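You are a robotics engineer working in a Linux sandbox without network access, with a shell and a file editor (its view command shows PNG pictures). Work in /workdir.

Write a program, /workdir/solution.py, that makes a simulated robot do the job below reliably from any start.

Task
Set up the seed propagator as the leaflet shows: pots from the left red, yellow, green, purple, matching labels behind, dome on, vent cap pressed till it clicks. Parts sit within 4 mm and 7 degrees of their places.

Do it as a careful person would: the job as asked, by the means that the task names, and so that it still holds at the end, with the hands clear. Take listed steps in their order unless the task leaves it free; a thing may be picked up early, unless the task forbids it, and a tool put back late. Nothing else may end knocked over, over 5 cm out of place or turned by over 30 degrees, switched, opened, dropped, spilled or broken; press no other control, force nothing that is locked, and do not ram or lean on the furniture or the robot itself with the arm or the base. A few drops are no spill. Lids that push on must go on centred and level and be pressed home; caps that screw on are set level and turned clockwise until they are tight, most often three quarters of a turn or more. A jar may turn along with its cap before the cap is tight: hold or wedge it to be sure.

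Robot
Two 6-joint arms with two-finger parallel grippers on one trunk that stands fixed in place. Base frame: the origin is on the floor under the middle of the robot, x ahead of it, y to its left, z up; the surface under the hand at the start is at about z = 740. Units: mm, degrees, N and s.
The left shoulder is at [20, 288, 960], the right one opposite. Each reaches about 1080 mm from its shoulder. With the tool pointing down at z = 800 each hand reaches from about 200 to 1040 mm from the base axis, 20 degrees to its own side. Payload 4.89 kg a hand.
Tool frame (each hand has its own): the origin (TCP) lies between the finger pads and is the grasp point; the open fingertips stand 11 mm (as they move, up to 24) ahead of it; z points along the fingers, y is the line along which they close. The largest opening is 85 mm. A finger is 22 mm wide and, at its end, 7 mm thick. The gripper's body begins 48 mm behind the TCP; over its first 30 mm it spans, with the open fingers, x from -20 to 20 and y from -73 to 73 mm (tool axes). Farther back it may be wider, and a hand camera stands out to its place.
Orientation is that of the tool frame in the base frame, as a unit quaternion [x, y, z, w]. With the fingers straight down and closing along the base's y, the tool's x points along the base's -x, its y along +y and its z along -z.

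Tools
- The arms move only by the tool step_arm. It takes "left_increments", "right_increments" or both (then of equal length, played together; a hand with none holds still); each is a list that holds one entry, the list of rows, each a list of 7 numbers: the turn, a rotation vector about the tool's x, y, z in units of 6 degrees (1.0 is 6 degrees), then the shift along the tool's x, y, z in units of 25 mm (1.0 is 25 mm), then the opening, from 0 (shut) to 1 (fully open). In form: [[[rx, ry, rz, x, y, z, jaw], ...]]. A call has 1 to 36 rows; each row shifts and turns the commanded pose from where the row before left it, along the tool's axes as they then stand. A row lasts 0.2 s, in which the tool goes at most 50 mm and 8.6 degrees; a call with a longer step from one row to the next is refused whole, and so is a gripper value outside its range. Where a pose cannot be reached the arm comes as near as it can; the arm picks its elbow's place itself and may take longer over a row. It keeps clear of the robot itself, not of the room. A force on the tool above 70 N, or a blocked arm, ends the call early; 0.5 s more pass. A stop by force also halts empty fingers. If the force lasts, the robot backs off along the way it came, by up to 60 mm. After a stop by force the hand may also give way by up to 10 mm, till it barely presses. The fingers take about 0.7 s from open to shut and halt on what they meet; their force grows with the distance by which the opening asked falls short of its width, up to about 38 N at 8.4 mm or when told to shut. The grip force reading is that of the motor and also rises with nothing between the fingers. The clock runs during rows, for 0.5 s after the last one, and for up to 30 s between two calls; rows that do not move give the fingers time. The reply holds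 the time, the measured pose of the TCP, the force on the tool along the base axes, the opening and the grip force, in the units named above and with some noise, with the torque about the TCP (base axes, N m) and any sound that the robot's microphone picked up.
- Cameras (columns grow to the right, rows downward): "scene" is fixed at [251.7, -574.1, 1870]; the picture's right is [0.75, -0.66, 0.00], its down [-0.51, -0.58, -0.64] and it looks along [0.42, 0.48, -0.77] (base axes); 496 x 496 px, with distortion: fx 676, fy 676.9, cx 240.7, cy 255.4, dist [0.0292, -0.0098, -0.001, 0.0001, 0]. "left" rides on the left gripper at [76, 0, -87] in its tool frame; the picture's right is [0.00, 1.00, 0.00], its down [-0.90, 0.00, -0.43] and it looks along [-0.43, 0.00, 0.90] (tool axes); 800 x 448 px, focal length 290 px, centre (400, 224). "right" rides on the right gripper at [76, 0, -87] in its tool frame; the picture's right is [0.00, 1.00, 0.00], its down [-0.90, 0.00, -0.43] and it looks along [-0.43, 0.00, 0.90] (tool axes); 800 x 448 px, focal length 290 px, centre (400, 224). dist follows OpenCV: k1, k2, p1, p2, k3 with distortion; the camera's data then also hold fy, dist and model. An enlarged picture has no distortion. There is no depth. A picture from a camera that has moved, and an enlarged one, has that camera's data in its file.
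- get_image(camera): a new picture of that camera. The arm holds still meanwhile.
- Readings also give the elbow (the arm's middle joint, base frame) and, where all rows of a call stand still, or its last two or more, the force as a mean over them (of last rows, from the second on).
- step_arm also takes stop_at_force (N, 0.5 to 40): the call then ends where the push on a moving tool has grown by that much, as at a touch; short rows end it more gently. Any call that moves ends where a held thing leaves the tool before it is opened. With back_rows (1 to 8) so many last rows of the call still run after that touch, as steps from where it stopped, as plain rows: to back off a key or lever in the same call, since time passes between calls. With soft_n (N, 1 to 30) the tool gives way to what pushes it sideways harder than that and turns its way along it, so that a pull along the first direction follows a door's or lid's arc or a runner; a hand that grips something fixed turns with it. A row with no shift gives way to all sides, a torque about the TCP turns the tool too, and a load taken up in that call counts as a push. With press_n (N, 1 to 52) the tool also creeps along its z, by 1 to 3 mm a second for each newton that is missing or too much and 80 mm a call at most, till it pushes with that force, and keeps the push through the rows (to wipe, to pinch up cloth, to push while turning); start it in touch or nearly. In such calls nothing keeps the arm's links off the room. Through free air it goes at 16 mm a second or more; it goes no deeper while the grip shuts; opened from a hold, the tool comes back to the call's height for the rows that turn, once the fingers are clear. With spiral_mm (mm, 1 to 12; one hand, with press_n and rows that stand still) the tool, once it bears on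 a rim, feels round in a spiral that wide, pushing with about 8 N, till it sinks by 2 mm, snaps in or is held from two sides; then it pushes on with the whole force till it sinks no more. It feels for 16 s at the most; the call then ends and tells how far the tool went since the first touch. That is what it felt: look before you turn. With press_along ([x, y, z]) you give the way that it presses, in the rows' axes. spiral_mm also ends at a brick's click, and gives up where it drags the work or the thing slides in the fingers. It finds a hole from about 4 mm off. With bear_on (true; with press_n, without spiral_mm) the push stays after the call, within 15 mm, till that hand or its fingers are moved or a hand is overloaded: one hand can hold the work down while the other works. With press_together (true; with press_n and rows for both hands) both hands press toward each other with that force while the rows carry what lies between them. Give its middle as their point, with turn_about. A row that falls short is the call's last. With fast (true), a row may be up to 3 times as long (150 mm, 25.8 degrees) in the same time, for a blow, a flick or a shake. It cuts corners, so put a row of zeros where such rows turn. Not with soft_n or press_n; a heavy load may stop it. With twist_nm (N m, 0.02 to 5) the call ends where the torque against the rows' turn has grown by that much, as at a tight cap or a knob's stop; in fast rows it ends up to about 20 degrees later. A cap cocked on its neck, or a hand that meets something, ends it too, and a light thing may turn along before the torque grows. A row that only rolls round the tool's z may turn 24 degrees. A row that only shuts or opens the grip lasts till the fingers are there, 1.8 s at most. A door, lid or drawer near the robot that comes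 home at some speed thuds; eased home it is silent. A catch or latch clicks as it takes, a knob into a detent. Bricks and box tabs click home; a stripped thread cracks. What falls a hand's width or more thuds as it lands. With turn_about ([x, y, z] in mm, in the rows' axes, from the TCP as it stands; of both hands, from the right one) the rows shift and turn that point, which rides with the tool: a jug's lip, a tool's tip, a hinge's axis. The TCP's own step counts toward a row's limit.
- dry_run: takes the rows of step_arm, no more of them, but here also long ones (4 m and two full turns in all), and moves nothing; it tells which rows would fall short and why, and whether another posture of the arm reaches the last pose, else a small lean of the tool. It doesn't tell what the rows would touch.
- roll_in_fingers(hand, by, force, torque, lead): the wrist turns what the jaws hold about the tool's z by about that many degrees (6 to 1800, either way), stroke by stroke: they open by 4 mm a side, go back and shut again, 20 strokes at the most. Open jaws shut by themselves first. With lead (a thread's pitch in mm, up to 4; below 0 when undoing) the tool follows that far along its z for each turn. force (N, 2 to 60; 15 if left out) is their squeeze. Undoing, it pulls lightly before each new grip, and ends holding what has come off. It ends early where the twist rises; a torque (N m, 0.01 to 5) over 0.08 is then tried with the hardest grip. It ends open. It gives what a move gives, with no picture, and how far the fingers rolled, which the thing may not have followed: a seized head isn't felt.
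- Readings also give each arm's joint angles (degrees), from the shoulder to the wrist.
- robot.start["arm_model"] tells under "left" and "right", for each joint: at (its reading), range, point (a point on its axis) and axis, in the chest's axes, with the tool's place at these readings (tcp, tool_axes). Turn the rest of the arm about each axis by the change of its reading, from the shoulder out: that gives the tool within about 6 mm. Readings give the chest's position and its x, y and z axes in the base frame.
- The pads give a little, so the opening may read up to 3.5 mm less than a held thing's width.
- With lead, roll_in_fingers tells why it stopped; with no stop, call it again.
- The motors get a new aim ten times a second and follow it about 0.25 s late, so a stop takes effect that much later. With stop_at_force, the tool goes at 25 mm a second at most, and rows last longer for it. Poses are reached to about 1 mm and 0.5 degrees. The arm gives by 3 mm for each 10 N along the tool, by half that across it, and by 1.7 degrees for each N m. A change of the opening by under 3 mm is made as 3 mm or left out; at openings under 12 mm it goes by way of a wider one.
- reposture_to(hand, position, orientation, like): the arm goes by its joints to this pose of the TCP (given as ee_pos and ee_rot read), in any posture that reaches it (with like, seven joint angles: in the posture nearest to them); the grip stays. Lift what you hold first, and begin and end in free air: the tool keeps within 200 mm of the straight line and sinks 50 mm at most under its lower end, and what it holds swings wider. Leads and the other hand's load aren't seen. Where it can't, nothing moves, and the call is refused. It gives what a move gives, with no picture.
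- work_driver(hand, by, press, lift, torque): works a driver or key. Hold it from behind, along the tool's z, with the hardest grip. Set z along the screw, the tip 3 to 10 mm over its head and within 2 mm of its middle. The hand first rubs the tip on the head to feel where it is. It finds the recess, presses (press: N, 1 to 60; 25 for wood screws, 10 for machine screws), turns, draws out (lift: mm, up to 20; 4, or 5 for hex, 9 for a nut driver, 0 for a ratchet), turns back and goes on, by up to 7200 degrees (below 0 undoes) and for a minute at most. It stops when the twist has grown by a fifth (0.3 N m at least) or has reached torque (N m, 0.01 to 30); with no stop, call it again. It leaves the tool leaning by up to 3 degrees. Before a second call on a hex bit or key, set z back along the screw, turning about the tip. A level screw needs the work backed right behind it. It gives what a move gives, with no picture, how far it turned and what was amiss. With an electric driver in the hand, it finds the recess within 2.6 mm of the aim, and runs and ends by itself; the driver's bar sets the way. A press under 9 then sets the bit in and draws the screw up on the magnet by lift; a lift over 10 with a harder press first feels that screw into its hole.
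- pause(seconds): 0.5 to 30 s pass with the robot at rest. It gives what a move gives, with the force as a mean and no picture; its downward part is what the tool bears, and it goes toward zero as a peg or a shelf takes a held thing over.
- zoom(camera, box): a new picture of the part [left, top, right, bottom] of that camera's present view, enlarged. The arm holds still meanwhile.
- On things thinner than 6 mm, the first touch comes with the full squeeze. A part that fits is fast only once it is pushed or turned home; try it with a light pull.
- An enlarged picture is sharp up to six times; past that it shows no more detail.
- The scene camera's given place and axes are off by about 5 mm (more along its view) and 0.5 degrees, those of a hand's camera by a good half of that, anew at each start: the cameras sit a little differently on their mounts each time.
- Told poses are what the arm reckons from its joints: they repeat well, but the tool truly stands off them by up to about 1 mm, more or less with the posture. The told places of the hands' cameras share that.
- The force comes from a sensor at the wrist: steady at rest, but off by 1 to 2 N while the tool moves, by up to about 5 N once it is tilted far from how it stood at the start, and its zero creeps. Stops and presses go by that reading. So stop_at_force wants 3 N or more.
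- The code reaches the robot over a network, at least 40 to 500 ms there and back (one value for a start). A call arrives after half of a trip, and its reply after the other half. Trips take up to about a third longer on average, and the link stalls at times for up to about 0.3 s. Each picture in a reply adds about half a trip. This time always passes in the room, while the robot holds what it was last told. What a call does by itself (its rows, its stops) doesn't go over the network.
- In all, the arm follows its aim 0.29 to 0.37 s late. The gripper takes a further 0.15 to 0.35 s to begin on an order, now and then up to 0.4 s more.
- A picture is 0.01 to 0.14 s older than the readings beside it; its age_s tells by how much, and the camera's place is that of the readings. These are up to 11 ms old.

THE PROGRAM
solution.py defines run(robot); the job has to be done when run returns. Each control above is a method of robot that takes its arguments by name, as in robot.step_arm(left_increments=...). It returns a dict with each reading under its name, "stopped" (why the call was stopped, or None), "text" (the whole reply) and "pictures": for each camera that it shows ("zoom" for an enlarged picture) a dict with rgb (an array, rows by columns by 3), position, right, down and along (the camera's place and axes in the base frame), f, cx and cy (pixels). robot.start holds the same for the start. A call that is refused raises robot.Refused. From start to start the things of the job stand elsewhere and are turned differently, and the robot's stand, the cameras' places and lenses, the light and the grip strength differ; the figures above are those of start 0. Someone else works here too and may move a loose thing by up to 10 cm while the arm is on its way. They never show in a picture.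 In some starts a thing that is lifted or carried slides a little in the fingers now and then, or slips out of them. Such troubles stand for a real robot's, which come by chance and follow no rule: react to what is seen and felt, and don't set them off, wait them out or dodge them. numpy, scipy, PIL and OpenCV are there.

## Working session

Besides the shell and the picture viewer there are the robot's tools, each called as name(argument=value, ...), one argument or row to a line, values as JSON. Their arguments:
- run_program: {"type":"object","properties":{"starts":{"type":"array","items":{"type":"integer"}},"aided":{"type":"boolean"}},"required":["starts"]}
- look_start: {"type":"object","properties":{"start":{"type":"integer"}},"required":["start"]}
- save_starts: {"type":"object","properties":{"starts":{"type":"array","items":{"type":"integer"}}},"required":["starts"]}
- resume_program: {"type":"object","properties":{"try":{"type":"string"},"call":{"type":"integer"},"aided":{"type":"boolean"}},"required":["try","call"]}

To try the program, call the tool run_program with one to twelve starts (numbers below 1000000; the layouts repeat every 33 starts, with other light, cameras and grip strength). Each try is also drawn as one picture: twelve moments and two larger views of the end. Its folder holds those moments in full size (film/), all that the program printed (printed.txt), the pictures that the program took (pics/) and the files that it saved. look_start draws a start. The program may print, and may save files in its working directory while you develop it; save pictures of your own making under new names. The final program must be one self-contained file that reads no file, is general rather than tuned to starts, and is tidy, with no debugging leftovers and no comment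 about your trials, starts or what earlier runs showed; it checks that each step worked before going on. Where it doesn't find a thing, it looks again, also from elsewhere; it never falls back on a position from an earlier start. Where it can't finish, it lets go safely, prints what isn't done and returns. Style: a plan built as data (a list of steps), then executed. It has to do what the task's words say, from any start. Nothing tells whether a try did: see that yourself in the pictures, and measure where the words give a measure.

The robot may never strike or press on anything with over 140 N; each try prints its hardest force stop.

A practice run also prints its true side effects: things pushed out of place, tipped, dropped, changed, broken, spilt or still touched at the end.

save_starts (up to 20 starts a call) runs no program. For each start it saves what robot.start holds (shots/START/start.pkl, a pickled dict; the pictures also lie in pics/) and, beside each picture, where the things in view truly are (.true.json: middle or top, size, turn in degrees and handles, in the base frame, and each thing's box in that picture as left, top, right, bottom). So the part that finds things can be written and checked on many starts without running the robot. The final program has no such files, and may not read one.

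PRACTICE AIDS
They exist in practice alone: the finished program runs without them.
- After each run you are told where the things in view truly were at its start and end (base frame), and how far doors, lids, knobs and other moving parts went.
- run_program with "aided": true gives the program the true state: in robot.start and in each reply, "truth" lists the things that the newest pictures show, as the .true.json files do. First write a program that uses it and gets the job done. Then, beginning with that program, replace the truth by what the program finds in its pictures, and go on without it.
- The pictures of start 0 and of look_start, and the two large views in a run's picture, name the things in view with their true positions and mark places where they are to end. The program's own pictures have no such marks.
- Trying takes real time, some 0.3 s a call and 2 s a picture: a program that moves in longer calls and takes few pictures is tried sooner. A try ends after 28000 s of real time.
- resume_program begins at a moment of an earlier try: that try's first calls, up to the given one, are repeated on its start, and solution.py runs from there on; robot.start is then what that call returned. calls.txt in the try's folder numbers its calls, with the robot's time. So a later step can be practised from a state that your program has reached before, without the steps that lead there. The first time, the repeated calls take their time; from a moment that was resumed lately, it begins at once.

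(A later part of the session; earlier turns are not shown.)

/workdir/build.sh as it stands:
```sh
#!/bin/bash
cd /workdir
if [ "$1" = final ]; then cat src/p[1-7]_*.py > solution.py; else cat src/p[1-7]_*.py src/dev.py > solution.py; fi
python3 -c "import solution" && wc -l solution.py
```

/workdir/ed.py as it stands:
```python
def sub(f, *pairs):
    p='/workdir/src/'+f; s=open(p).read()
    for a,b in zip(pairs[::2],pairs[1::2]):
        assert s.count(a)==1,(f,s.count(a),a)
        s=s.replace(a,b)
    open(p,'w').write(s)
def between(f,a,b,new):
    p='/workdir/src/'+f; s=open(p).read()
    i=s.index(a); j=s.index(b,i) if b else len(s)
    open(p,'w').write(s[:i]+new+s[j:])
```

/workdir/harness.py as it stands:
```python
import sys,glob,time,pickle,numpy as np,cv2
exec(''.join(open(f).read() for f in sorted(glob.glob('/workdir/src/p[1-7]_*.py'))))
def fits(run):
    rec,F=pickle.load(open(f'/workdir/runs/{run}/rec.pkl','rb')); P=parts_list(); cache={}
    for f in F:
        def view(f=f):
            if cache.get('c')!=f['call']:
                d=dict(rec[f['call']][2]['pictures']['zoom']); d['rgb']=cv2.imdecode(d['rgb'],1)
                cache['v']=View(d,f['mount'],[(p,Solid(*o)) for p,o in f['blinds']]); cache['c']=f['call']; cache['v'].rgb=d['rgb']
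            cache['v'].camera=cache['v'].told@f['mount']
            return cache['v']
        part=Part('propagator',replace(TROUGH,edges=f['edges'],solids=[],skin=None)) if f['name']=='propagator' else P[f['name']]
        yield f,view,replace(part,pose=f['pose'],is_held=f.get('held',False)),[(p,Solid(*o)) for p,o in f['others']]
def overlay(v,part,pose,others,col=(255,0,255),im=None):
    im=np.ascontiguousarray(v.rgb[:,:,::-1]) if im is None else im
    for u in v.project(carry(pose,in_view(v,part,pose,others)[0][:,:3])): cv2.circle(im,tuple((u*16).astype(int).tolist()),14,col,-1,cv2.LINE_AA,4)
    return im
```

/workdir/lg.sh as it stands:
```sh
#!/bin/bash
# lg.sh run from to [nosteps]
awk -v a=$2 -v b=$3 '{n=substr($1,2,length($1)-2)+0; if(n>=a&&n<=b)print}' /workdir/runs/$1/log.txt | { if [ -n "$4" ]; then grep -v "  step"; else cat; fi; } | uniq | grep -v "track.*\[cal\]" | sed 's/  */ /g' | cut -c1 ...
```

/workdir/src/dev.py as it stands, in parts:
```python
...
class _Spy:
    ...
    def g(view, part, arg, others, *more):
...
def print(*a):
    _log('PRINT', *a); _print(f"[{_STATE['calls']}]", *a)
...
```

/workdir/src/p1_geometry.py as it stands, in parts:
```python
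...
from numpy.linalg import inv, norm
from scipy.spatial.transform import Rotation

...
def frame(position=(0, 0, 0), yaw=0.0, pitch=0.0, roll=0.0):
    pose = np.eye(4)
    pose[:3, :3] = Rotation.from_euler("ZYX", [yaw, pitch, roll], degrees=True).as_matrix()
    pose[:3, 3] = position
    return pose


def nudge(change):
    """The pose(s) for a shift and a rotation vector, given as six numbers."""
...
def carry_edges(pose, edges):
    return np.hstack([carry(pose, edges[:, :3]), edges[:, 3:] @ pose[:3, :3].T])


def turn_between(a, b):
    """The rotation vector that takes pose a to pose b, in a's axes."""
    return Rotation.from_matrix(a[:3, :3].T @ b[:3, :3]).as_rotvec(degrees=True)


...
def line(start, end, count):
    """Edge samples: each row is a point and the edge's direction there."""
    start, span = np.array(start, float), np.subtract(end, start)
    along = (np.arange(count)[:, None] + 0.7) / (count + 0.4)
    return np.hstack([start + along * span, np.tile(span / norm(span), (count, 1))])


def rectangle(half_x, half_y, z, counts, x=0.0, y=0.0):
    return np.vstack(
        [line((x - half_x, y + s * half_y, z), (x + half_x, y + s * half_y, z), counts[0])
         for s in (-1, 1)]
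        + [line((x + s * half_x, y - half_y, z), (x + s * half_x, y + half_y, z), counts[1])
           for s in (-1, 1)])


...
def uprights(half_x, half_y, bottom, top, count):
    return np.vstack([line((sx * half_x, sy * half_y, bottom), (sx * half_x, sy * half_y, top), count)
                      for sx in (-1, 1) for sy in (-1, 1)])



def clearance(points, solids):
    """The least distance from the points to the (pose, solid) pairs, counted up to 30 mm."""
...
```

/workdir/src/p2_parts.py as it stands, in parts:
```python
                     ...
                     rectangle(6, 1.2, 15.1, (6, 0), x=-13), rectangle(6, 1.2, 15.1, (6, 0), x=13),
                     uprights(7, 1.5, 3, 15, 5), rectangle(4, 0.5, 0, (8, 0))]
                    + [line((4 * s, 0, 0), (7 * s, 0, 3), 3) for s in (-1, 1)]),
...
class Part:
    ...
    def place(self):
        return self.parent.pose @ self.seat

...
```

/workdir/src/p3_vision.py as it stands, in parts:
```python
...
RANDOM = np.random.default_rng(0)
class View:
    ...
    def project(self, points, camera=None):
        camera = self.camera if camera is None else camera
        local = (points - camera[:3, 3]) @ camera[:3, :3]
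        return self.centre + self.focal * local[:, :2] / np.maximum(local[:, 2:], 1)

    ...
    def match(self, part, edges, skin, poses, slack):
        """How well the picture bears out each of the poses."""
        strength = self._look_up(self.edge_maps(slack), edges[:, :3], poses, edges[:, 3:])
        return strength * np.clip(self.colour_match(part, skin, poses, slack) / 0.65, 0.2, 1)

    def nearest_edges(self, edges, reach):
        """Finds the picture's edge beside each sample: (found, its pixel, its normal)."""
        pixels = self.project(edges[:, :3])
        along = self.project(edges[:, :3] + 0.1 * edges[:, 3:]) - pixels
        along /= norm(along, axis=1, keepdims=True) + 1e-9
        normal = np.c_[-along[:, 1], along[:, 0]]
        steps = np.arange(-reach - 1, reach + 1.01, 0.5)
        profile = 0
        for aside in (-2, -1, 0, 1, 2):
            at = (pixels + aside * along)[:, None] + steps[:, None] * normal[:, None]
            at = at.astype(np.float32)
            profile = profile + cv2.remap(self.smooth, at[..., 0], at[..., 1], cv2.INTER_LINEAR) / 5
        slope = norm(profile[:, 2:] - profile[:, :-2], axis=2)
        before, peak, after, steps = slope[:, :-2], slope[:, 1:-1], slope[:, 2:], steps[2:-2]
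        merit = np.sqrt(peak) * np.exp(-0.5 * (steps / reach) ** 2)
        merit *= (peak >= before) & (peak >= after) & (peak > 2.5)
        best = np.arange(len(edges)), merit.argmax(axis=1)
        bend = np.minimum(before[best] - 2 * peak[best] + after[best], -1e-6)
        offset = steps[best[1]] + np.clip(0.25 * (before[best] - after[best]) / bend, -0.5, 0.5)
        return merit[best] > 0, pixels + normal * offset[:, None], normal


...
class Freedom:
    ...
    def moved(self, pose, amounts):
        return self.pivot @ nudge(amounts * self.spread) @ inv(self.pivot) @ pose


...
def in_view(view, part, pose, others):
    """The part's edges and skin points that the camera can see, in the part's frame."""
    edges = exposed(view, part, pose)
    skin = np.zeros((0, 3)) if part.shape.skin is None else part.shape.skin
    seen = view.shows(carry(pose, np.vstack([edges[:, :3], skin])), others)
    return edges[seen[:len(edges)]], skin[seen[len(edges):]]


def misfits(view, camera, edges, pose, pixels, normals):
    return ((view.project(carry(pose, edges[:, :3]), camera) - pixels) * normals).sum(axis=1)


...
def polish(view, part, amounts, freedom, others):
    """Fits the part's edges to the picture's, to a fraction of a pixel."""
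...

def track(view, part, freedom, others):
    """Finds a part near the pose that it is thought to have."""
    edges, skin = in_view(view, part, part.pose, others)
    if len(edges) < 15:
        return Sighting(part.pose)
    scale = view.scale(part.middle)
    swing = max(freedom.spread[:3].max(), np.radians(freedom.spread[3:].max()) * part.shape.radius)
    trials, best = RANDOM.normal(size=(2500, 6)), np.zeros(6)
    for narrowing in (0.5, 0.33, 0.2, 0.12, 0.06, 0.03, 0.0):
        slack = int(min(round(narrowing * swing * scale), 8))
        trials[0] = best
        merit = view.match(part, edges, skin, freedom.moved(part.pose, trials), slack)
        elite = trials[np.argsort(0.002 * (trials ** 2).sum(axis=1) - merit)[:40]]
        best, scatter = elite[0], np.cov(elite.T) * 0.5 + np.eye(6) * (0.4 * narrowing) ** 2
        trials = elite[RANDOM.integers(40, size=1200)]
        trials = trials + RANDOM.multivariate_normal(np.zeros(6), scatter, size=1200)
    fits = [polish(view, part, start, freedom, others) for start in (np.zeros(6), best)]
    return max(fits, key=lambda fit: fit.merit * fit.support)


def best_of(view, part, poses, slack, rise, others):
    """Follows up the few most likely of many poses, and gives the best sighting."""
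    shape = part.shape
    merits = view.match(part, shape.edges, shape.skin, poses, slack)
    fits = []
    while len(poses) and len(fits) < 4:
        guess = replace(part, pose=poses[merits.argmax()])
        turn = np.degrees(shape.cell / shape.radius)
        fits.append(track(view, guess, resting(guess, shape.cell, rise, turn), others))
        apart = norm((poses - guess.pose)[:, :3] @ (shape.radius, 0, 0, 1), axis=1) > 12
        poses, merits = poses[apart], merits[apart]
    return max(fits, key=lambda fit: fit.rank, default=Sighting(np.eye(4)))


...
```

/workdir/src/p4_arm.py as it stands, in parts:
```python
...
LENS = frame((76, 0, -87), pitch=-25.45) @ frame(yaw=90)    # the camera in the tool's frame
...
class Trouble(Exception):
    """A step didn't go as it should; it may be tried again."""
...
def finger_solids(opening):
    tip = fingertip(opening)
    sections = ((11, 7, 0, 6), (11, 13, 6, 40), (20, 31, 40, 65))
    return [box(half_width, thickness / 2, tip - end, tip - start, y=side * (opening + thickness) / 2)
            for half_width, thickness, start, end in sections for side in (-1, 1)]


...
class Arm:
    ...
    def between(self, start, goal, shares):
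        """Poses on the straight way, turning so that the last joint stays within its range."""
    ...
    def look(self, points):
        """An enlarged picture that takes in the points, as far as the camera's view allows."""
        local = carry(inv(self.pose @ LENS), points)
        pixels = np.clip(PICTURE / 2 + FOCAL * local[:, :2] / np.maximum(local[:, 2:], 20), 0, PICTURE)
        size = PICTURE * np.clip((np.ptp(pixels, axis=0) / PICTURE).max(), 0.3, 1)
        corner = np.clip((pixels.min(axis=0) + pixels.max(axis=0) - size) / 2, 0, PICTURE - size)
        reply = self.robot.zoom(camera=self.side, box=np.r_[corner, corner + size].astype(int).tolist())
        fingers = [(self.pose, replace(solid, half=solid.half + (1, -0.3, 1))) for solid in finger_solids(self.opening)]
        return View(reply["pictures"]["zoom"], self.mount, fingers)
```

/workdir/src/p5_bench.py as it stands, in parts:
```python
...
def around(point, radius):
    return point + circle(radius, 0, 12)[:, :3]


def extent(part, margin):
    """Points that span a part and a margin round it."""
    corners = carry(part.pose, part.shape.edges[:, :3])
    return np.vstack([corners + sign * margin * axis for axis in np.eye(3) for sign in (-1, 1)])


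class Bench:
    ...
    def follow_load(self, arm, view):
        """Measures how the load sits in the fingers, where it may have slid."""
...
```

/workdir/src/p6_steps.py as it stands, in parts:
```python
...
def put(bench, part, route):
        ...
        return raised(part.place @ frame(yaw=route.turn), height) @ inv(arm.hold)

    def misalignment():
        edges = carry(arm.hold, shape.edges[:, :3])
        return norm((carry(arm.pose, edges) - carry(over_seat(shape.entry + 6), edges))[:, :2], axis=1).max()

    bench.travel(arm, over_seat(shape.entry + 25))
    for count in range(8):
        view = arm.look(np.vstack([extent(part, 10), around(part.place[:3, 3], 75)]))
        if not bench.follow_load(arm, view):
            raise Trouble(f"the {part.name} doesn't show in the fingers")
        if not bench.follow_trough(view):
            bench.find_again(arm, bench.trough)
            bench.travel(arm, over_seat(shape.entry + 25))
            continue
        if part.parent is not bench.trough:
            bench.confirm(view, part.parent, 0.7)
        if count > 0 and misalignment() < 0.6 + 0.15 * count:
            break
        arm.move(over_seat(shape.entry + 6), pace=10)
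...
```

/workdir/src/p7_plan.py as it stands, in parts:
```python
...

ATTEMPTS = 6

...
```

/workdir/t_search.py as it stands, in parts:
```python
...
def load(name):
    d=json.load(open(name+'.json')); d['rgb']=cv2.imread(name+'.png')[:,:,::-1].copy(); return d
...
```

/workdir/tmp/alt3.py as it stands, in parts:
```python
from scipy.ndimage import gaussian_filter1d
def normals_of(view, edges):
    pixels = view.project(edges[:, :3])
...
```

View /workdir/tmp/m.png

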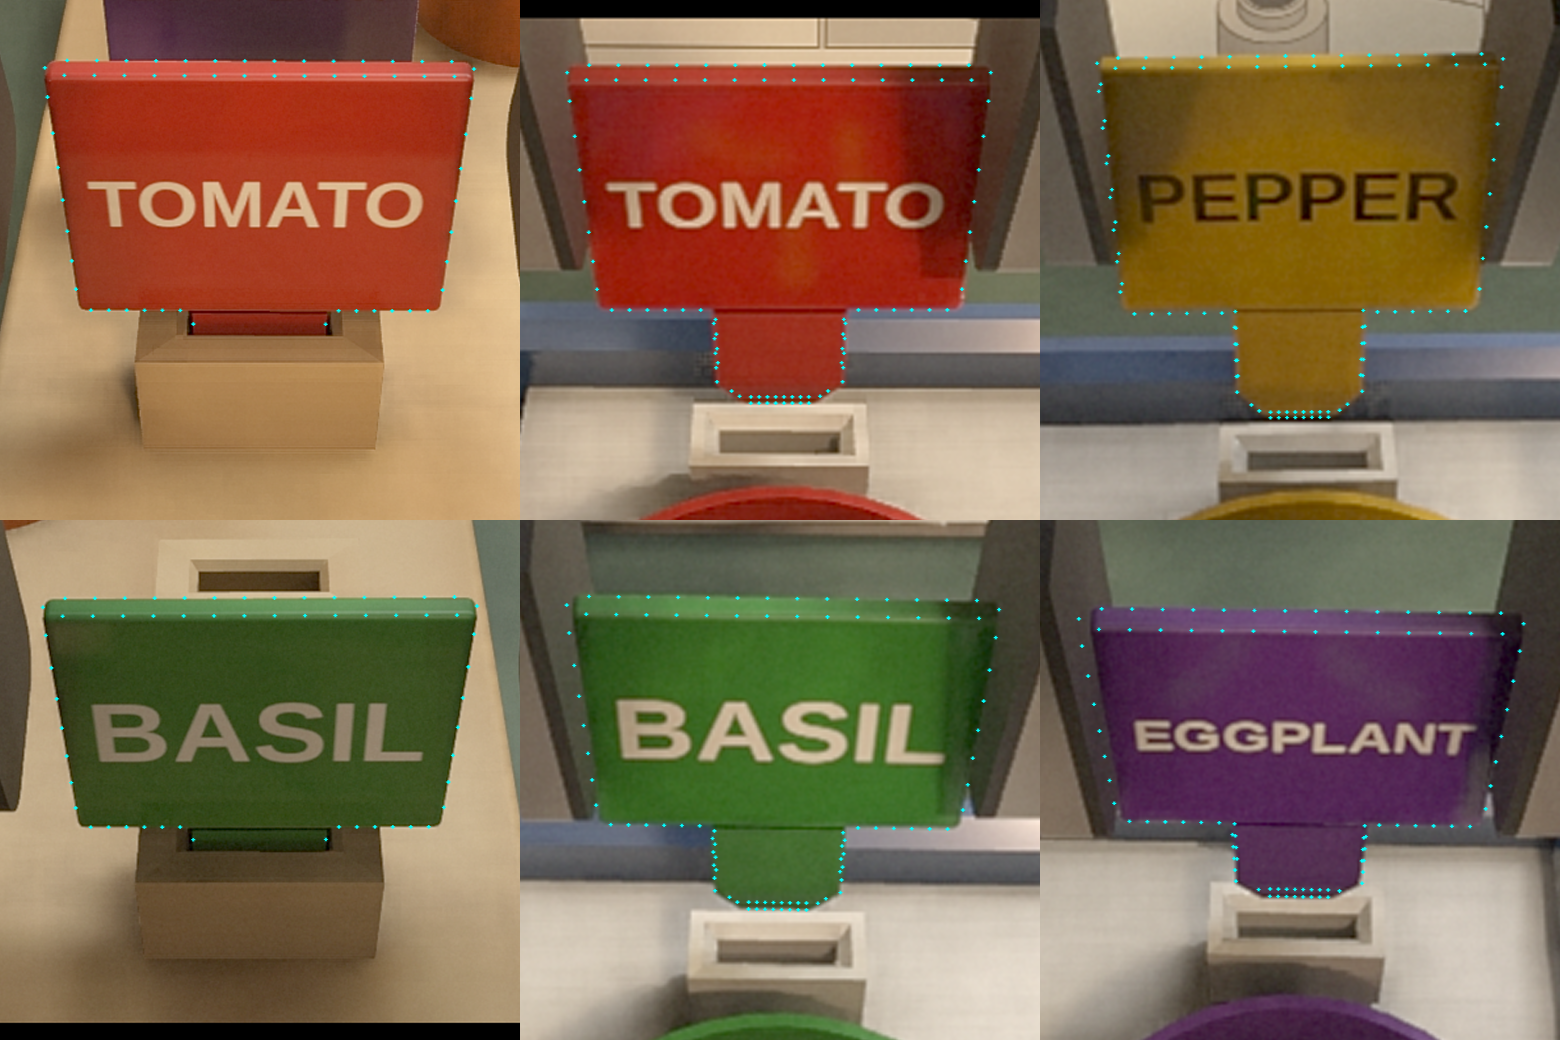

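```bash
cd /workdir && python3 - <<'E'
from ed import *
sub('p1_geometry.py','from scipy.spatial','from scipy.ndimage import gaussian_filter1d\nfrom scipy.spatial',
'''sy in (-1, 1)])



def''','''sy in (-1, 1)])


def''')
sub('p2_parts.py','rectangle(4, 0.5, 0, (8, 0))]','line((-4, 0, -0.3), (4, 0, -0.3), 8)]')
between('p3_vision.py','    def nearest_edges(','        slope = norm(profile[:, 2:]','''    def profiles(self, edges, steps):
        """The colours across each edge sample, with its pixel and its normal."""
        pixels = self.project(edges[:, :3])
        along = self.project(edges[:, :3] + 0.1 * edges[:, 3:]) - pixels
        along /= norm(along, axis=1, keepdims=True) + 1e-9
        normal = np.c_[-along[:, 1], along[:, 0]]
        profile = 0
        for aside in (-2, -1, 0, 1, 2):
            at = ((pixels + aside * along)[:, None] + steps[:, None] * normal[:, None]).astype(np.float32)
            profile = profile + cv2.remap(self.smooth, at[..., 0], at[..., 1], cv2.INTER_LINEAR,
                                          borderMode=cv2.BORDER_REPLICATE) / 5
        return profile, pixels, normal

    def nearest_edges(self, edges, reach):
        """Finds the picture's edge beside each sample: (found, its pixel, its normal)."""
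        steps = np.arange(-reach - 1, reach + 1.01, 0.5)
        profile, pixels, normal = self.profiles(edges, steps)
''')
between('p3_vision.py','def track(','def best_of(','''def likely_moves(view, part, centre, freedom, others):
    """Lets many random poses slide onto the picture's edges, and gives the best few."""
    pose = freedom.moved(part.pose, centre)
    edges, skin = in_view(view, part, pose, others)
    if len(edges) < 15:
        return [centre]
    _, pixels, normals = view.profiles(carry_edges(pose, edges), np.zeros(1))
    slopes = 10 * np.array([misfits(view, view.camera, edges, freedom.moved(part.pose, centre + step),
                                    pixels, normals) for step in 0.1 * np.eye(6)])
    reach = int(min(3 * norm(slopes, axis=0).max() + 6, 90))
    profile = view.profiles(carry_edges(pose, edges), np.arange(-reach, reach + 1.0))[0]
    contrast = (np.gradient(np.log(profile + 16), axis=1) ** 2).mean(axis=2)
    peaks = (contrast >= np.roll(contrast, 1, axis=1)) & (contrast >= np.roll(contrast, -1, axis=1))
    strength = peaks * contrast / (contrast + 0.025 ** 2)
    give = inv(0.6 * slopes @ slopes.T + 4 * np.eye(6))
    trials = np.vstack([centre, RANDOM.normal(size=(500, 6))])
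    for blur in (4, 3, 2, 1.5, 1.2):
        pull = blur ** 2 * np.gradient(np.log(gaussian_filter1d(strength, blur, axis=1) + 0.04 / blur), axis=1)
        for _ in range(4):
            index = np.clip(np.rint((trials - centre) @ slopes).astype(int) + reach, 0, 2 * reach)
            trials += (pull[np.arange(len(edges)), index] @ slopes.T - 4 * trials) @ give
    merits = view.match(part, edges, skin, freedom.moved(part.pose, trials), 0) - 0.002 * (trials ** 2).sum(axis=1)
    best = []
    for _ in range(2):
        best.append(trials[merits.argmax()])
        merits[np.abs((trials - best[-1]) @ slopes).mean(axis=1) < 1] = -np.inf
    return best


def track(view, part, freedom, others):
    """Finds a part near the pose that it is thought to have."""
    first = likely_moves(view, part, np.zeros(6), freedom, others)[0]
    starts = [np.zeros(6), first, *likely_moves(view, part, first, freedom, others)]
    fits = [polish(view, part, start, freedom, others) for start in starts]
    return max(fits, key=lambda fit: fit.rank)


''')
sub('p4_arm.py','''        fingers = [(self.pose, replace(solid, half=solid.half + (1, -0.3, 1))) for solid in finger_solids(self.opening)]
''','''        margin = (1, -0.3 if self.load is None else 1.3, 1)
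        fingers = [(self.pose, replace(solid, half=solid.half + margin)) for solid in finger_solids(self.opening)]
''')
sub('p6_steps.py','''        view = arm.look(np.vstack([extent(part, 10), around(part.place[:3, 3], 75)]))
        if not bench.follow_load(arm, view):
            raise Trouble(f"the {part.name} doesn't show in the fingers")
''','''        if not bench.follow_load(arm, arm.look(extent(part, 10))):
            raise Trouble(f"the {part.name} doesn't show in the fingers")
        view = arm.look(np.vstack([extent(part, 10), around(part.place[:3, 3], 75)]))
''')
E
cat t_search.py | head -50; ls shots | wc -l; python3 t_track.py 013_start31
```

```text
import sys,json,glob,time,numpy as np,cv2
exec(''.join(open(f).read() for f in sorted(glob.glob('src/p[123]_*.py'))))
def load(name):
    d=json.load(open(name+'.json')); d['rgb']=cv2.imread(name+'.png')[:,:,::-1].copy(); return d
def truth(i):
    T={}
    for f in glob.glob(f'shots/{i%33}/pics/*.true.json'):
        for t in json.load(open(f))['things']: T[t['name']]=t
    return T
L=[('stoneware trough',TROUGH,'blue','ovM',740),('pot plate',PLATE,None,'ovL',746),('clear dome',DOME,None,'ovL',746),('vent cap',CAP,'orange','ovR',746)]
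L+=[(c+' seedling pot',POT,c,'ovR',746) for c in ['red','yellow','green','purple']]
L+=[(n+' label',LABEL,c,'ovR',746) for n,c in zip(['tomato','pepper','basil','eggplant'],['red','yellow','green','purple'])]
if __name__=='__main__':
  for n,sh,c,pic,z in L:
    if len(sys.argv)>1 and not any(a in n for a in sys.argv[1:]): continue
    o=[]
    for i in [31,0,2,7,14,15,17,22,23,25]:
        v=View(load(f'runs/005_start{i}/{pic}'),np.eye(4),[])
        t0=time.time(); p=Part(n,sh,c); s=search(v,p,frame((0,0,z+(6 if z>740 else 0))),[]); p.pose=s.pose; t=truth(i)[n]
        e=p.middle-t['centre']; dy=wrap(heading(s.pose)-t['yaw'],sh.symmetry) if sh.symmetry else 0
        o.append(f"{i}:{'' if norm(e[:2])<9 and abs(dy)<5 else '**BAD**'}{e[0]:.0f},{e[1]:.0f},{e[2]:.0f},{dy:.0f} s{s.support:.2f} h{s.share:.2f} c{s.colour:.2f} m{s.merit:.2f}")
    print(n,f'{time.time()-t0:.1f}s',' | '.join(o),flush=True)
33
plate 74 bad 7 worse 6 med 0.06 [(1.5, 0.9, 0.87, 120), (1.6, 0.65, 0.58, 122), (4.1, 0.82, 0.91, 158), (3.7, 0.8, 0.8, 178), (3.0, 0.75, 0.89, 192), (4.1, 0.84, 1.35, 213), (5.2, 0.61, 0.66, 213)]
pot 24 bad 0 worse 0 med 0.12 []
propagator 88 bad 4 worse 0 med 0.1 [(3.4, 0.99, 0.96, 49), (1.7, 1.0, 1.15, 51), (3.3, 0.99, 0.97, 55), (2.6, 1.0, 1.14, 55)]
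label 38 bad 4 worse 0 med 0.24 [(1.7, 0.77, 1.08, 137), (1.4, 0.78, 1.14, 137), (4.6, 0.77, 0.93, 139), (1.3, 0.74, 1.06, 174)]
dome 18 bad 4 worse 2 med 0.46 [(1.3, 0.79, 0.87, 215), (3.9, 0.57, 0.55, 215), (1.4, 0.78, 0.96, 232), (1.3, 0.76, 1.01, 232)]
cap 8 bad 0 worse 0 med 0.15 []
0.20583695316314699
```

```bash
cd /workdir && python3 - <<'E'
from ed import *
sub('p3_vision.py','''    fits = [polish(view, part, start, freedom, others) for start in starts]
    return max(fits, key=lambda fit: fit.rank)
''','''    fits = [(polish(view, part, start, freedom, others), 1 + 0.01 * start @ start) for start in starts]
    return max(fits, key=lambda fit: fit[0].rank / fit[1])[0]
''')
sub('p7_plan.py','ATTEMPTS = 6','ATTEMPTS = 3')
E
./build.sh
```

```text
1341 solution.py
```

run_program(
  starts=[31,32],
  aided=true,
)

```text
start 31: the program ran to its end; ended at 528 s after 264 calls; force stops 0; side effects: none; picture: runs/014_start31/film.png
truly, at the start (base frame, mm): stoneware trough middle [802.0, 140.0, 766.0], turned -90.0 degrees; pot plate middle [817.0, 376.0, 769.0], turned 0.0 degrees; clear dome middle [817.0, 504.0, 798.0], turned 0.0 degrees; red seedling pot middle [792.0, -163.0, 778.0], turned -90.0 degrees; tomato label middle [857.0, -77.0, 773.0], turned -90.0 degrees; yellow seedling pot middle [705.0, -77.0, 778.0], turned -90.0 degrees; pepper label middle [899.0, -163.0, 773.0], turned -90.0 degrees; green seedling pot middle [792.0, -77.0, 778.0], turned -90.0 degrees; basil label middle [857.0, -163.0, 773.0], turned -90.0 degrees; purple seedling pot middle [705.0, -163.0, 778.0], turned -90.0 degrees; eggplant label middle [899.0, -77.0, 773.0], turned -90.0 degrees; vent cap middle [945.0, -120.0, 760.0],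 turned -90.0 degrees; seedling board middle [817.0, -120.0, 753.0], turned -90.0 degrees
truly, at the end (base frame, mm): stoneware trough middle [802.0, 140.0, 766.0], turned -90.0 degrees; pot plate middle [803.0, 140.0, 795.0], turned -90.0 degrees; clear dome middle [803.0, 139.0, 828.0], turned -90.0 degrees; red seedling pot middle [794.0, 251.0, 775.0], turned -61.0 degrees; tomato label middle [834.0, 251.0, 800.0], turned -90.0 degrees; yellow seedling pot middle [794.0, 184.0, 775.0], turned -100.0 degrees; pepper label middle [834.0, 184.0, 800.0], turned -90.0 degrees; green seedling pot middle [794.0, 95.0, 775.0], turned -67.0 degrees; basil label middle [834.0, 95.0, 800.0], turned -90.0 degrees; purple seedling pot middle [793.0, 28.0, 775.0], turned -50.0 degrees; eggplant label middle [834.0, 29.0, 800.0], turned -90.0 degrees; vent cap middle [803.0, 139.0, 876.0], turned -70.0 degrees
[50] gap plate -0.4
[53] seat plate [ 0.1  0.3 37.9] 0.1
[69] gap red pot 0.1
[72] seat red pot [-111.5   -9.3  -29.1] 0.1
[88] gap yellow pot 0.1
[91] seat yellow pot [-44.5  -9.5 -28.8] 0.1
[107] gap green pot 0.3
[110] seat green pot [ 44.4  -9.1 -29.2] 0.1
[126] gap purple pot -0.3
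[129] seat purple pot [111.2  -9.5 -29.2] 0.3
[145] gap red label 0.5
[148] seat red label [-111.2   31.4    0.8] 0.8
[164] gap yellow label 0.4
[167] seat yellow label [-44.9  31.3   1.3] 0.9
[185] gap green label -0.2
[188] seat green label [44.6 31.6  0.3] 0.7
[203] gap purple label -0.7
[206] seat purple label [110.8  31.5   0.5] 0.2
[231] gap dome 0.1
[234] seat dome [0.8 0.3 4. ] 0.4
[250] gap cap 0.7
[253] seat cap [ 0.2 -0.  86.6] 1.6
[263] seat cap [ 0.2  0.3 85.3] 1.5
calls 264 cpu 88

start 32: the program ran to its end; ended at 626 s after 286 calls; force stops 0; side effects: none; picture: runs/014_start32/film.png
truly, at the start (base frame, mm): stoneware trough middle [802.0, 140.0, 766.0], turned -90.0 degrees; pot plate middle [817.0, 376.0, 769.0], turned 0.0 degrees; clear dome middle [817.0, 504.0, 798.0], turned 0.0 degrees; red seedling pot middle [792.0, -163.0, 778.0], turned -90.0 degrees; tomato label middle [857.0, -77.0, 773.0], turned -90.0 degrees; yellow seedling pot middle [705.0, -77.0, 778.0], turned -90.0 degrees; pepper label middle [899.0, -163.0, 773.0], turned -90.0 degrees; green seedling pot middle [792.0, -77.0, 778.0], turned -90.0 degrees; basil label middle [857.0, -163.0, 773.0], turned -90.0 degrees; purple seedling pot middle [705.0, -163.0, 778.0], turned -90.0 degrees; eggplant label middle [899.0, -77.0, 773.0], turned -90.0 degrees; vent cap middle [945.0, -120.0, 760.0], turned -90.0 degrees; seedling board middle [817.0, -120.0, 753.0], turned -90.0 degrees; yellow t-shirt middle [987.0, -335.0, 746.0], its own corners (two of the hem, then the upper outer ends) [[821.0, -459.0, 742.0], [1153.0, -459.0, 742.0], [1055.0, -356.0, 745.0], [918.0, -351.0, 745.0]], the middle of its top edge [987.0, -435.0, 746.0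], 51% lying open; dome board middle [817.0, 440.0, 746.0], turned -90.0 degrees
truly, at the end (base frame, mm): stoneware trough middle [802.0, 140.0, 766.0], turned -90.0 degrees; pot plate middle [803.0, 139.0, 795.0], turned -90.0 degrees; clear dome middle [803.0, 139.0, 828.0], turned -90.0 degrees; red seedling pot middle [793.0, 250.0, 775.0], turned -61.0 degrees; tomato label middle [834.0, 250.0, 800.0], turned -91.0 degrees; yellow seedling pot middle [793.0, 184.0, 775.0], turned -100.0 degrees; pepper label middle [834.0, 184.0, 800.0], turned -90.0 degrees; green seedling pot middle [793.0, 94.0, 775.0], turned -20.0 degrees; basil label middle [834.0, 94.0, 800.0], turned -90.0 degrees; purple seedling pot middle [793.0, 28.0, 775.0], turned -110.0 degrees; eggplant label middle [834.0, 28.0, 800.0], turned -90.0 degrees; vent cap middle [803.0, 139.0, 876.0], turned -70.0 degrees
[59] gap plate 0.2
[62] seat plate [ 0.4 -0.  38.2] 0.3
[78] gap red pot -0.3
[81] seat red pot [-110.8  -10.   -29.1] 0.2
[97] gap yellow pot 0.1
[100] seat yellow pot [-44.5 -10.  -28.8] 0.1
[116] gap green pot 0.4
[119] seat green pot [ 45.4  -9.6 -28.8] 0.2
[138] gap purple pot 0.5
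[141] seat purple pot [111.2  -9.9 -28.9] 0.2
[156] gap red label 0.2
[159] seat red label [-111.    31.5    0.6] 1.2
[175] gap yellow label 0.3
[178] seat yellow label [-45.   31.    1.3] 0.6
[193] gap green label 0.1
[196] seat green label [45.4 31.2  1. ] 0.3
[220] gap purple label 14.1
[220] Trying to stick the purple label in: the purple label stuck 14 mm above its seat.
[228] gap purple label 0.9
[231] seat purple label [110.9  28.6   3.1] 4.6
[253] gap dome -0.2
[256] seat dome [ 1.  -0.6  4.5] 0.9
[272] gap cap 0.6
[275] seat cap [-0.3  0.5 86.6] 1.2
[285] seat cap [-0.2 -0.1 85.3] 1.1
calls 286 cpu 92
```

```bash
cd /workdir && ./lg.sh 014_start31 248 264 | cut -c1-260; echo; ./lg.sh 014_start32 197 231 | grep -v "propagator\|track plate"; python3 - <<'E'
import pickle
rec,F=pickle.load(open('/workdir/runs/014_start31/rec.pkl','rb'))
for i in range(257,263):
    print(i,rec[i][0],{k:v for k,v in rec[i][1].items() if 'incr' not in k}, [l for l in rec[i][2]['text'].split('\n') if not l.startswith(('left_','right_','chest','clock'))], [k for k in rec[i][2] if not k.startswith(('left','right','chest'))])
E
```

```text
[248] track cap OK h0.79 s0.97 c0.83 m0.78 [804.5 138.4 881.1] 19.9 t1.4 ERR [1.6 0.3 0.1] 0.0 tilt 1.4/1
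[248] track cap OK h0.79 s0.97 c0.83 m0.78 [804.6 138.5 881. ] 20.0 t1.5 ERR [1.7 0.3 0. ] 0.0 tilt 1.5/1
[249] track propagator OK h0.41 s0.79 c1.00 m0.56 [803.8 139.5 740.4] -89.9 t0.2 ERR [ 1.9 -0.5 0.4] 0.1 tilt 0.2/0
[249] track dome OK h0.31 s0.81 c1.00 m0.60 [802.7 138.8 782.5] -89.9 t1.3 ERR [ 0.7 -0.4 0.9] 0.1 tilt 1.3/0
[250] step right 9 {'stop_at_force': 6.0} [802.3, 138.3, 895.2] F [-0.3, 1.3, 1.9] w 37.3 t 494.7 stopped in row 9 (right hand): TOUCH 
[250] PRINT gap cap 0.7
[251] step right 1 [802.3, 138.3, 895.2] F [-0.3, 1.2, 0.5] w 44.9 t 496.6 
[252] step right 7 [802.5, 138.3, 932.8] F [-0.1, 0.8, 0.0] w 44.9 t 498.8 
[253] track propagator OK h0.45 s0.79 c1.00 m0.58 [803.6 139.4 740.4] -89.9 t0.2 ERR [ 1.7 -0.6 0.4] 0.1 tilt 0.2/0
[253] track cap OK h1.00 s0.83 c1.00 m0.69 [804.4 138.1 869. ] 20.4 t0.5 ERR [ 1.4 -0.8 -0. ] 0.0 tilt 0.5/0
[253] PRINT seat cap [ 0.2 -0. 86.6] 1.6
[254] step right 17 [448.6, -349.1, 1000.8] F [0.3, 0.8, 0.4] w 84.8 t 504.1 
[255] step left 13 [804.2, 138.0, 937.5] F [-0.3, 1.2, 1.2] w 0.0 t 507.8 
[256] track cap OK h0.77 s0.84 c0.97 m0.75 [802. 137.5 868.9] 20.4 t0.4 ERR [-1. -1.4 -0.1] 0.0 tilt 0.4/0
[257] step left 1 [801.6, 138.2, 917.8] F [-0.2, 0.9, 0.9] w 0.0 t 509.2 
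[258] step left 12 {'stop_at_force': 4} [803.2, 137.7, 909.2] F [0.5, 0.9, 2.0] w 0.0 t 512.4 stopped in row 12 (left hand): TOUCH 
[259] step left 10 {'press_n': 20, 'press_along': [-0.0023276281469182905, -0.0016043651519102036, 0.9999960040718509]} [803.2, 137.8, 907.8] F [-4.0, 1.6, 20.5] w 0.0 t 515.2 ['heard: snap'
[260] step left 10 {'press_n': 32, 'press_along': [0.002689251584880253, 0.0035703511011746, 0.999990010209566]} [803.2, 137.8, 907.8] F [-6.2, 2.7, 31.6] w 0.0 t 518.0 
[261] step left 10 {'press_n': 45, 'press_along': [0.004293611928608962, 0.0012427299300115284, 0.999990010209566]} [803.3, 137.7, 907.7] F [-8.4, 2.8, 44.5] w 0.0 t 520.8 
[262] step left 8 [803.1, 137.8, 928.3] F [-0.2, 0.0, 0.2] w 0.0 t 523.2 
[263] track propagator OK h0.54 s0.69 c1.00 m0.49 [801.4 138.9 740.5] -90.0 t0.2 ERR [-0.5 -1.1 0.5] 0.0 tilt 0.2/0
[263] track cap OK h0.55 s0.91 c0.97 m0.78 [802.6 137.6 867.9] 20.3 t0.4 ERR [-0.4 -1.3 -0.1] 0.0 tilt 0.4/0
[263] PRINT seat cap [ 0.2 0.3 85.3] 1.5
[264] step left 13 [449.6, 348.8, 1000.7] F [0.0, 0.5, -0.1] w 84.8 t 527.6 

[197] step right 9 [895.6, -78.1, 840.0] F [0.6, -0.6, -0.7] w 50.0 t 453.1 
[198] track purple label OK h1.00 s1.00 c0.97 m0.79 [899.7 -77.8 750.9] -90.1 t0.3 ERR [ 0.6 -0.8 -0.6] -0.1 tilt 0.3/0
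[199] step right 1 [898.9, -77.3, 824.7] F [0.6, -0.6, -0.6] w 50.0 t 455.0 
[200] step right 10 {'stop_at_force': 6.0} [898.7, -77.4, 793.9] F [0.8, -0.4, -0.6] w 50.0 t 458.1 
[201] track purple label OK h1.00 s1.00 c0.98 m0.79 [899.5 -77.8 751.6] -90.1 t0.1 ERR [ 0.5 -0.8 0.1] -0.1 tilt 0.1/0
[202] step right 1 [898.7, -77.4, 794.2] F [0.8, -0.6, -0.6] w 38.0 t 460.7 
[203] step right 6 [898.6, -77.3, 811.8] F [0.7, -0.7, -1.5] w 38.0 t 463.0 
[204] step right 1 [898.6, -77.5, 827.5] F [0.1, -0.6, -1.5] w 38.0 t 464.4 
[205] step right 8 [832.0, 27.7, 862.1] F [0.7, -0.8, -1.1] w 38.0 t 467.0 
[206] track purple label OK h0.83 s0.77 c1.00 m0.66 [832.7 26.9 819.7] -89.8 t0.6 ERR [ 0.8 -0.9 -0.8] 0.2 tilt 0.6/1
[206] track purple label OK h0.83 s0.79 c1.00 m0.65 [832.8 26.9 819.5] -90.2 t0.9 ERR [ 1. -0.9 -1. ] -0.2 tilt 0.9/1
[208] step right 6 [833.0, 28.2, 841.8] F [0.3, -0.5, -0.7] w 38.0 t 471.3 
[209] track purple label OK h0.83 s0.87 c1.00 m0.68 [833.9 27.4 799.3] -90.4 t0.4 ERR [-0.2 -0.5 -0.2] 0.6 tilt 0.4/1
[209] track purple label OK h0.82 s0.96 c1.00 m0.69 [833.8 27.3 799.5] -90.9 t0.9 ERR [-0.3 -0.4 -0. ] 0.1 tilt 0.9/1
[211] step right 1 [834.1, 28.1, 840.8] F [0.4, -0.6, -0.5] w 38.0 t 474.7 
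[212] track purple label OK h0.81 s0.83 c1.00 m0.67 [835.2 28. 798.4] -89.8 t0.4 ERR [ 0.2 -0.1 -0.1] 0.2 tilt 0.4/1
[212] track purple label OK h0.80 s0.88 c1.00 m0.67 [835.4 27.9 798.2] -90.5 t0.0 ERR [ 0.4 -0.1 -0.3] -0.5 tilt 0.0/1
[214] step right 1 [832.5, 28.2, 842.0] F [0.6, -0.7, -1.0] w 38.0 t 478.1 
[215] track purple label OK h0.83 s0.94 c1.00 m0.69 [833.5 28. 799.6] -89.8 t0.4 ERR [ 0.5 -0.2 0.1] 0.2 tilt 0.4/1
[215] track purple label OK h0.83 s0.92 c1.00 m0.70 [833.6 27.9 799.4] -90.0 t0.1 ERR [ 0.6 -0.1 -0.1] -0.0 tilt 0.1/1
[217] step right 1 [834.2, 28.0, 840.8] F [0.1, -0.5, -0.9] w 38.0 t 481.4 
[218] track purple label OK h0.83 s0.85 c1.00 m0.64 [835.2 27.8 798.3] -89.8 t0.4 ERR [ 0.2 -0.3 -0.2] 0.2 tilt 0.4/1
[218] track purple label OK h0.83 s0.85 c1.00 m0.64 [835.3 27.8 798.1] -90.1 t0.1 ERR [ 0.3 -0.3 -0.4] -0.1 tilt 0.1/1
[220] step right 13 {'stop_at_force': 6.0} [833.7, 28.3, 834.5] F [-0.5, -0.6, -0.2] w 38.0 t 485.8 stopped in row 7 (right hand): TOUCH 
[220] PRINT gap purple label 14.1
[220] PRINT Trying to stick the purple label in: the purple label stuck 14 mm above its seat.
[221] step right 6 [833.9, 27.9, 854.7] F [0.3, -0.5, -1.2] w 38.0 t 488.1 
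[222] step right 1 [833.8, 28.3, 860.9] F [0.3, -0.3, -1.3] w 38.0 t 489.3 
[223] track purple label OK h0.83 s0.73 c1.00 m0.65 [834.9 27.9 818.5] -89.8 t0.4 ERR [ 0.8 -1.2 -0. ] 0.2 tilt 0.4/1
[223] track purple label OK h0.83 s0.77 c1.00 m0.64 [835. 27.8 818.4] -90.2 t0.1 ERR [ 0.9 -1.2 -0.1] -0.2 tilt 0.1/1
[225] step right 5 [833.6, 27.7, 840.7] F [0.1, -0.5, -0.4] w 38.0 t 493.5 
[226] track purple label OK h0.83 s0.87 c1.00 m0.68 [834.6 27.5 798.4] -89.8 t0.4 ERR [ 0.6 -0.7 -1.1] 0.2 tilt 0.4/1
[226] track purple label OK h0.83 s0.90 c1.00 m0.69 [834.6 27.4 798.3] -90.0 t0.2 ERR [ 0.6 -0.6 -1.2] -0.0 tilt 0.2/1
[228] step right 13 {'stop_at_force': 6.0} [833.1, 27.8, 821.1] F [0.2, -0.8, 0.4] w 38.0 t 499.4 stopped in row 13 (right hand): TOUCH 
[228] PRINT gap purple label 0.9
[229] step right 1 [833.0, 27.8, 821.1] F [0.2, -0.3, -0.9] w 44.1 t 501.3 
[230] step right 8 [833.1, 28.1, 867.5] F [0.1, -0.5, -1.5] w 44.1 t 504.0 
[231] track purple label OK h1.00 s0.88 c1.00 m0.75 [832.4 27.8 780.2] -89.8 t4.5 ERR [ 0.1 -0.3 1.7] 0.2 tilt 4.5/0
[231] PRINT seat purple label [110.9 28.6 3.1] 4.6
[231] route dome left lean 1 yaw 90 turn 180
257 step_arm {} ["left joints allow a turn about the tool's z of: [160.0, -180.0]"] ['stopped', 'text', 'clock', 'truth', 'pictures']
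258 step_arm {'stop_at_force': 4} ["left joints allow a turn about the tool's z of: [160.0, -180.0]", "stopped in row 12 (left hand): the force on the tool changed by as much as was asked; the commanded pose now lies on the row's line, as far along as the tool got"] ['stopped', 'text', 'clock', 'stopped in row 12 (left hand)', 'truth', 'pictures']
259 step_arm {'press_n': 20, 'press_along': [-0.0023276281469182905, -0.0016043651519102036, 0.9999960040718509]} ["left joints allow a turn about the tool's z of: [160.0, -180.0]", 'heard: snap'] ['stopped', 'text', 'clock', 'heard', 'truth', 'pictures']
260 step_arm {'press_n': 32, 'press_along': [0.002689251584880253, 0.0035703511011746, 0.999990010209566]} ["left joints allow a turn about the tool's z of: [160.0, -180.0]"] ['stopped', 'text', 'clock', 'truth', 'pictures']
261 step_arm {'press_n': 45, 'press_along': [0.004293611928608962, 0.0012427299300115284, 0.999990010209566]} ["left joints allow a turn about the tool's z of: [160.0, -180.0]"] ['stopped', 'text', 'clock', 'truth', 'pictures']
262 step_arm {} ["left joints allow a turn about the tool's z of: [160.0, -180.0]"] ['stopped', 'text', 'clock', 'truth', 'pictures']
```

```bash
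cd /workdir && cat > tmp/dbg.py <<'E'
import sys; sys.path.insert(0,'/workdir')
from harness import *
for run in ('014_start32','014_start31'):
    rec,F=pickle.load(open(f'/workdir/runs/{run}/rec.pkl','rb'))
    def P(r,h):
        p=frame(r[h+'_ee_pos']); p[:3,:3]=Rotation.from_quat(r[h+'_ee_rot']).as_matrix(); return p
    for i in range(36,len(rec)-1):
        n,kw,r=rec[i]
        if n!='step_arm' or len(kw)>1: continue
        h='left' if 'left_increments' in kw else 'right'; rows=np.array(kw[h+'_increments'][0])
        a=P(rec[i-1][2],h); g=a.copy()
        for w in rows: g=g@nudge(np.r_[w[3:6]*25,w[:3]*6])
        d=g[:3,3]-a[:3,3]
        if 0<norm(d)<4:
            b=P(r,h); c=P(rec[i+1][2],h)
            print(run[-2:],i,h[0],'cmd',d.round(1),turn_between(a,g).round(1),'got',(b[:3,3]-a[:3,3]).round(1),turn_between(a,b).round(1),'later',(c[:3,3]-b[:3,3]).round(1))
E
python3 tmp/dbg.py
```

```text
Traceback (most recent call last):
  File "/workdir/tmp/dbg.py", line 11, in <module>
    a=P(rec[i-1][2],h); g=a.copy()
  File "/workdir/tmp/dbg.py", line 6, in P
    p=frame(r[h+'_ee_pos']); p[:3,:3]=Rotation.from_quat(r[h+'_ee_rot']).as_matrix(); return p
            ~^^^^^^^^^^^^^
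KeyError: 'left_ee_pos'
```

```bash
cd /workdir && cat > tmp/dbg.py <<'E'
import sys; sys.path.insert(0,'/workdir')
from harness import *
for run in ('014_start32','014_start31'):
    rec,F=pickle.load(open(f'/workdir/runs/{run}/rec.pkl','rb')); last={}
    def P(r,h):
        p=frame(r[h+'_ee_pos']); p[:3,:3]=Rotation.from_quat(r[h+'_ee_rot']).as_matrix(); return p
    for i in range(1,len(rec)-1):
        n,kw,r=rec[i]
        if n!='step_arm': continue
        h='left' if 'left_increments' in kw else 'right'; rows=np.array(kw[h+'_increments'][0])
        a=last.get(h,np.eye(4)); g=a.copy(); b=last[h]=P(r,h)
        for w in rows: g=g@nudge(np.r_[w[3:6]*25,w[:3]*6])
        d=g[:3,3]-a[:3,3]
        if 0<norm(d)<4:
            c=None
            if rec[i+1][0]=='zoom': c=(np.array(rec[i+1][2]['pictures']['zoom']['position'])-(b@LENS)[:3,3]).round(1)
            print(run[-2:],i,h[0],'cmd',d.round(1),turn_between(a,g).round(1),'got',(b[:3,3]-a[:3,3]).round(1),turn_between(a,b).round(1),'cam',c)
print([k for k in rec[i-1][2]])
E
python3 tmp/dbg.py
```

```text
32 56 l cmd [ 0.2  0.2 -0.1] [-0.1  0.2 -0.3] got [-0.1 -0.1 -0.4] [-0.5  0.3 -0.6] cam [-2.7  0.5 -0.8]
32 135 l cmd [0.5 0.2 0.1] [-0.2 -0.2 -0.1] got [0.  0.  0.1] [0. 0. 0.] cam [-2.   1.7 -0.9]
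32 211 r cmd [ 0.7 -0.1 -0.8] [-0.9 -0.1 -0.5] got [ 1.1 -0.1 -1. ] [-0.7 -0.1 -0.4] cam [ 0.2 -0.5  0.1]
32 214 r cmd [-0.9  0.1  0.8] [0.2 0.  0.2] got [-1.6  0.1  1.2] [0. 0. 0.] cam [ 0.3 -0.6 -0.1]
32 217 r cmd [ 1.2 -0.1 -1. ] [-0.2  0.  -0. ] got [ 1.7 -0.2 -1.2] [0. 0. 0.] cam [ 0.  -0.5  0.1]
32 247 l cmd [-0.7  0.4 -0.2] [ 0.4  0.2 -0. ] got [-1.2  0.6  0. ] [0.5 0.3 0. ] cam [-2.8  0.  -1. ]
32 250 l cmd [ 0.6  0.1 -0.3] [ 0.  -0.2 -0. ] got [ 0.6  0.4 -0.4] [0. 0. 0.] cam [-2.5  0.3 -0.8]
31 182 r cmd [-0.6  0.2 -0.1] [ 0.1  0.3 -0.1] got [-0.8  0.4 -0.2] [ 0.5  0.3 -0. ] cam [ 0.4 -0.4 -0.3]
31 222 l cmd [-0.2 -0.4 -0.2] [-0.3 -0.3 -0.3] got [-0.5 -1.1 -0.7] [-0.5 -0.2 -0.6] cam [-1.4 -0.4 -0.2]
31 225 l cmd [0.2 0.6 0.3] [ 0.1 -0.   0.3] got [0.6 1.1 0.8] [ 0.3 -0.5 -0. ] cam [-1.5 -0.7 -0.4]
31 228 l cmd [-0.2 -0.3 -0.4] [-0.   0.5  0.2] got [ 0.   0.  -0.7] [-0.3  0.5  0.6] cam [-1.3 -0.7 -0.4]
['stopped', 'text', 'clock', 'left_ee_pos', 'left_ee_rot', 'left_wrist_force', 'left_ft_torque', 'left_width', 'left_gripper_force', 'left_joint angles', 'left_elbow', 'right_ee_pos', 'right_ee_rot', 'right_wrist_force', 'right_ft_torque', 'right_width', 'right_gripper_force', 'right_joint angles', 'right_elbow', "left joints allow a turn about the tool's z of", 'chest position', 'chest axes', 'truth', 'pictures']
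```

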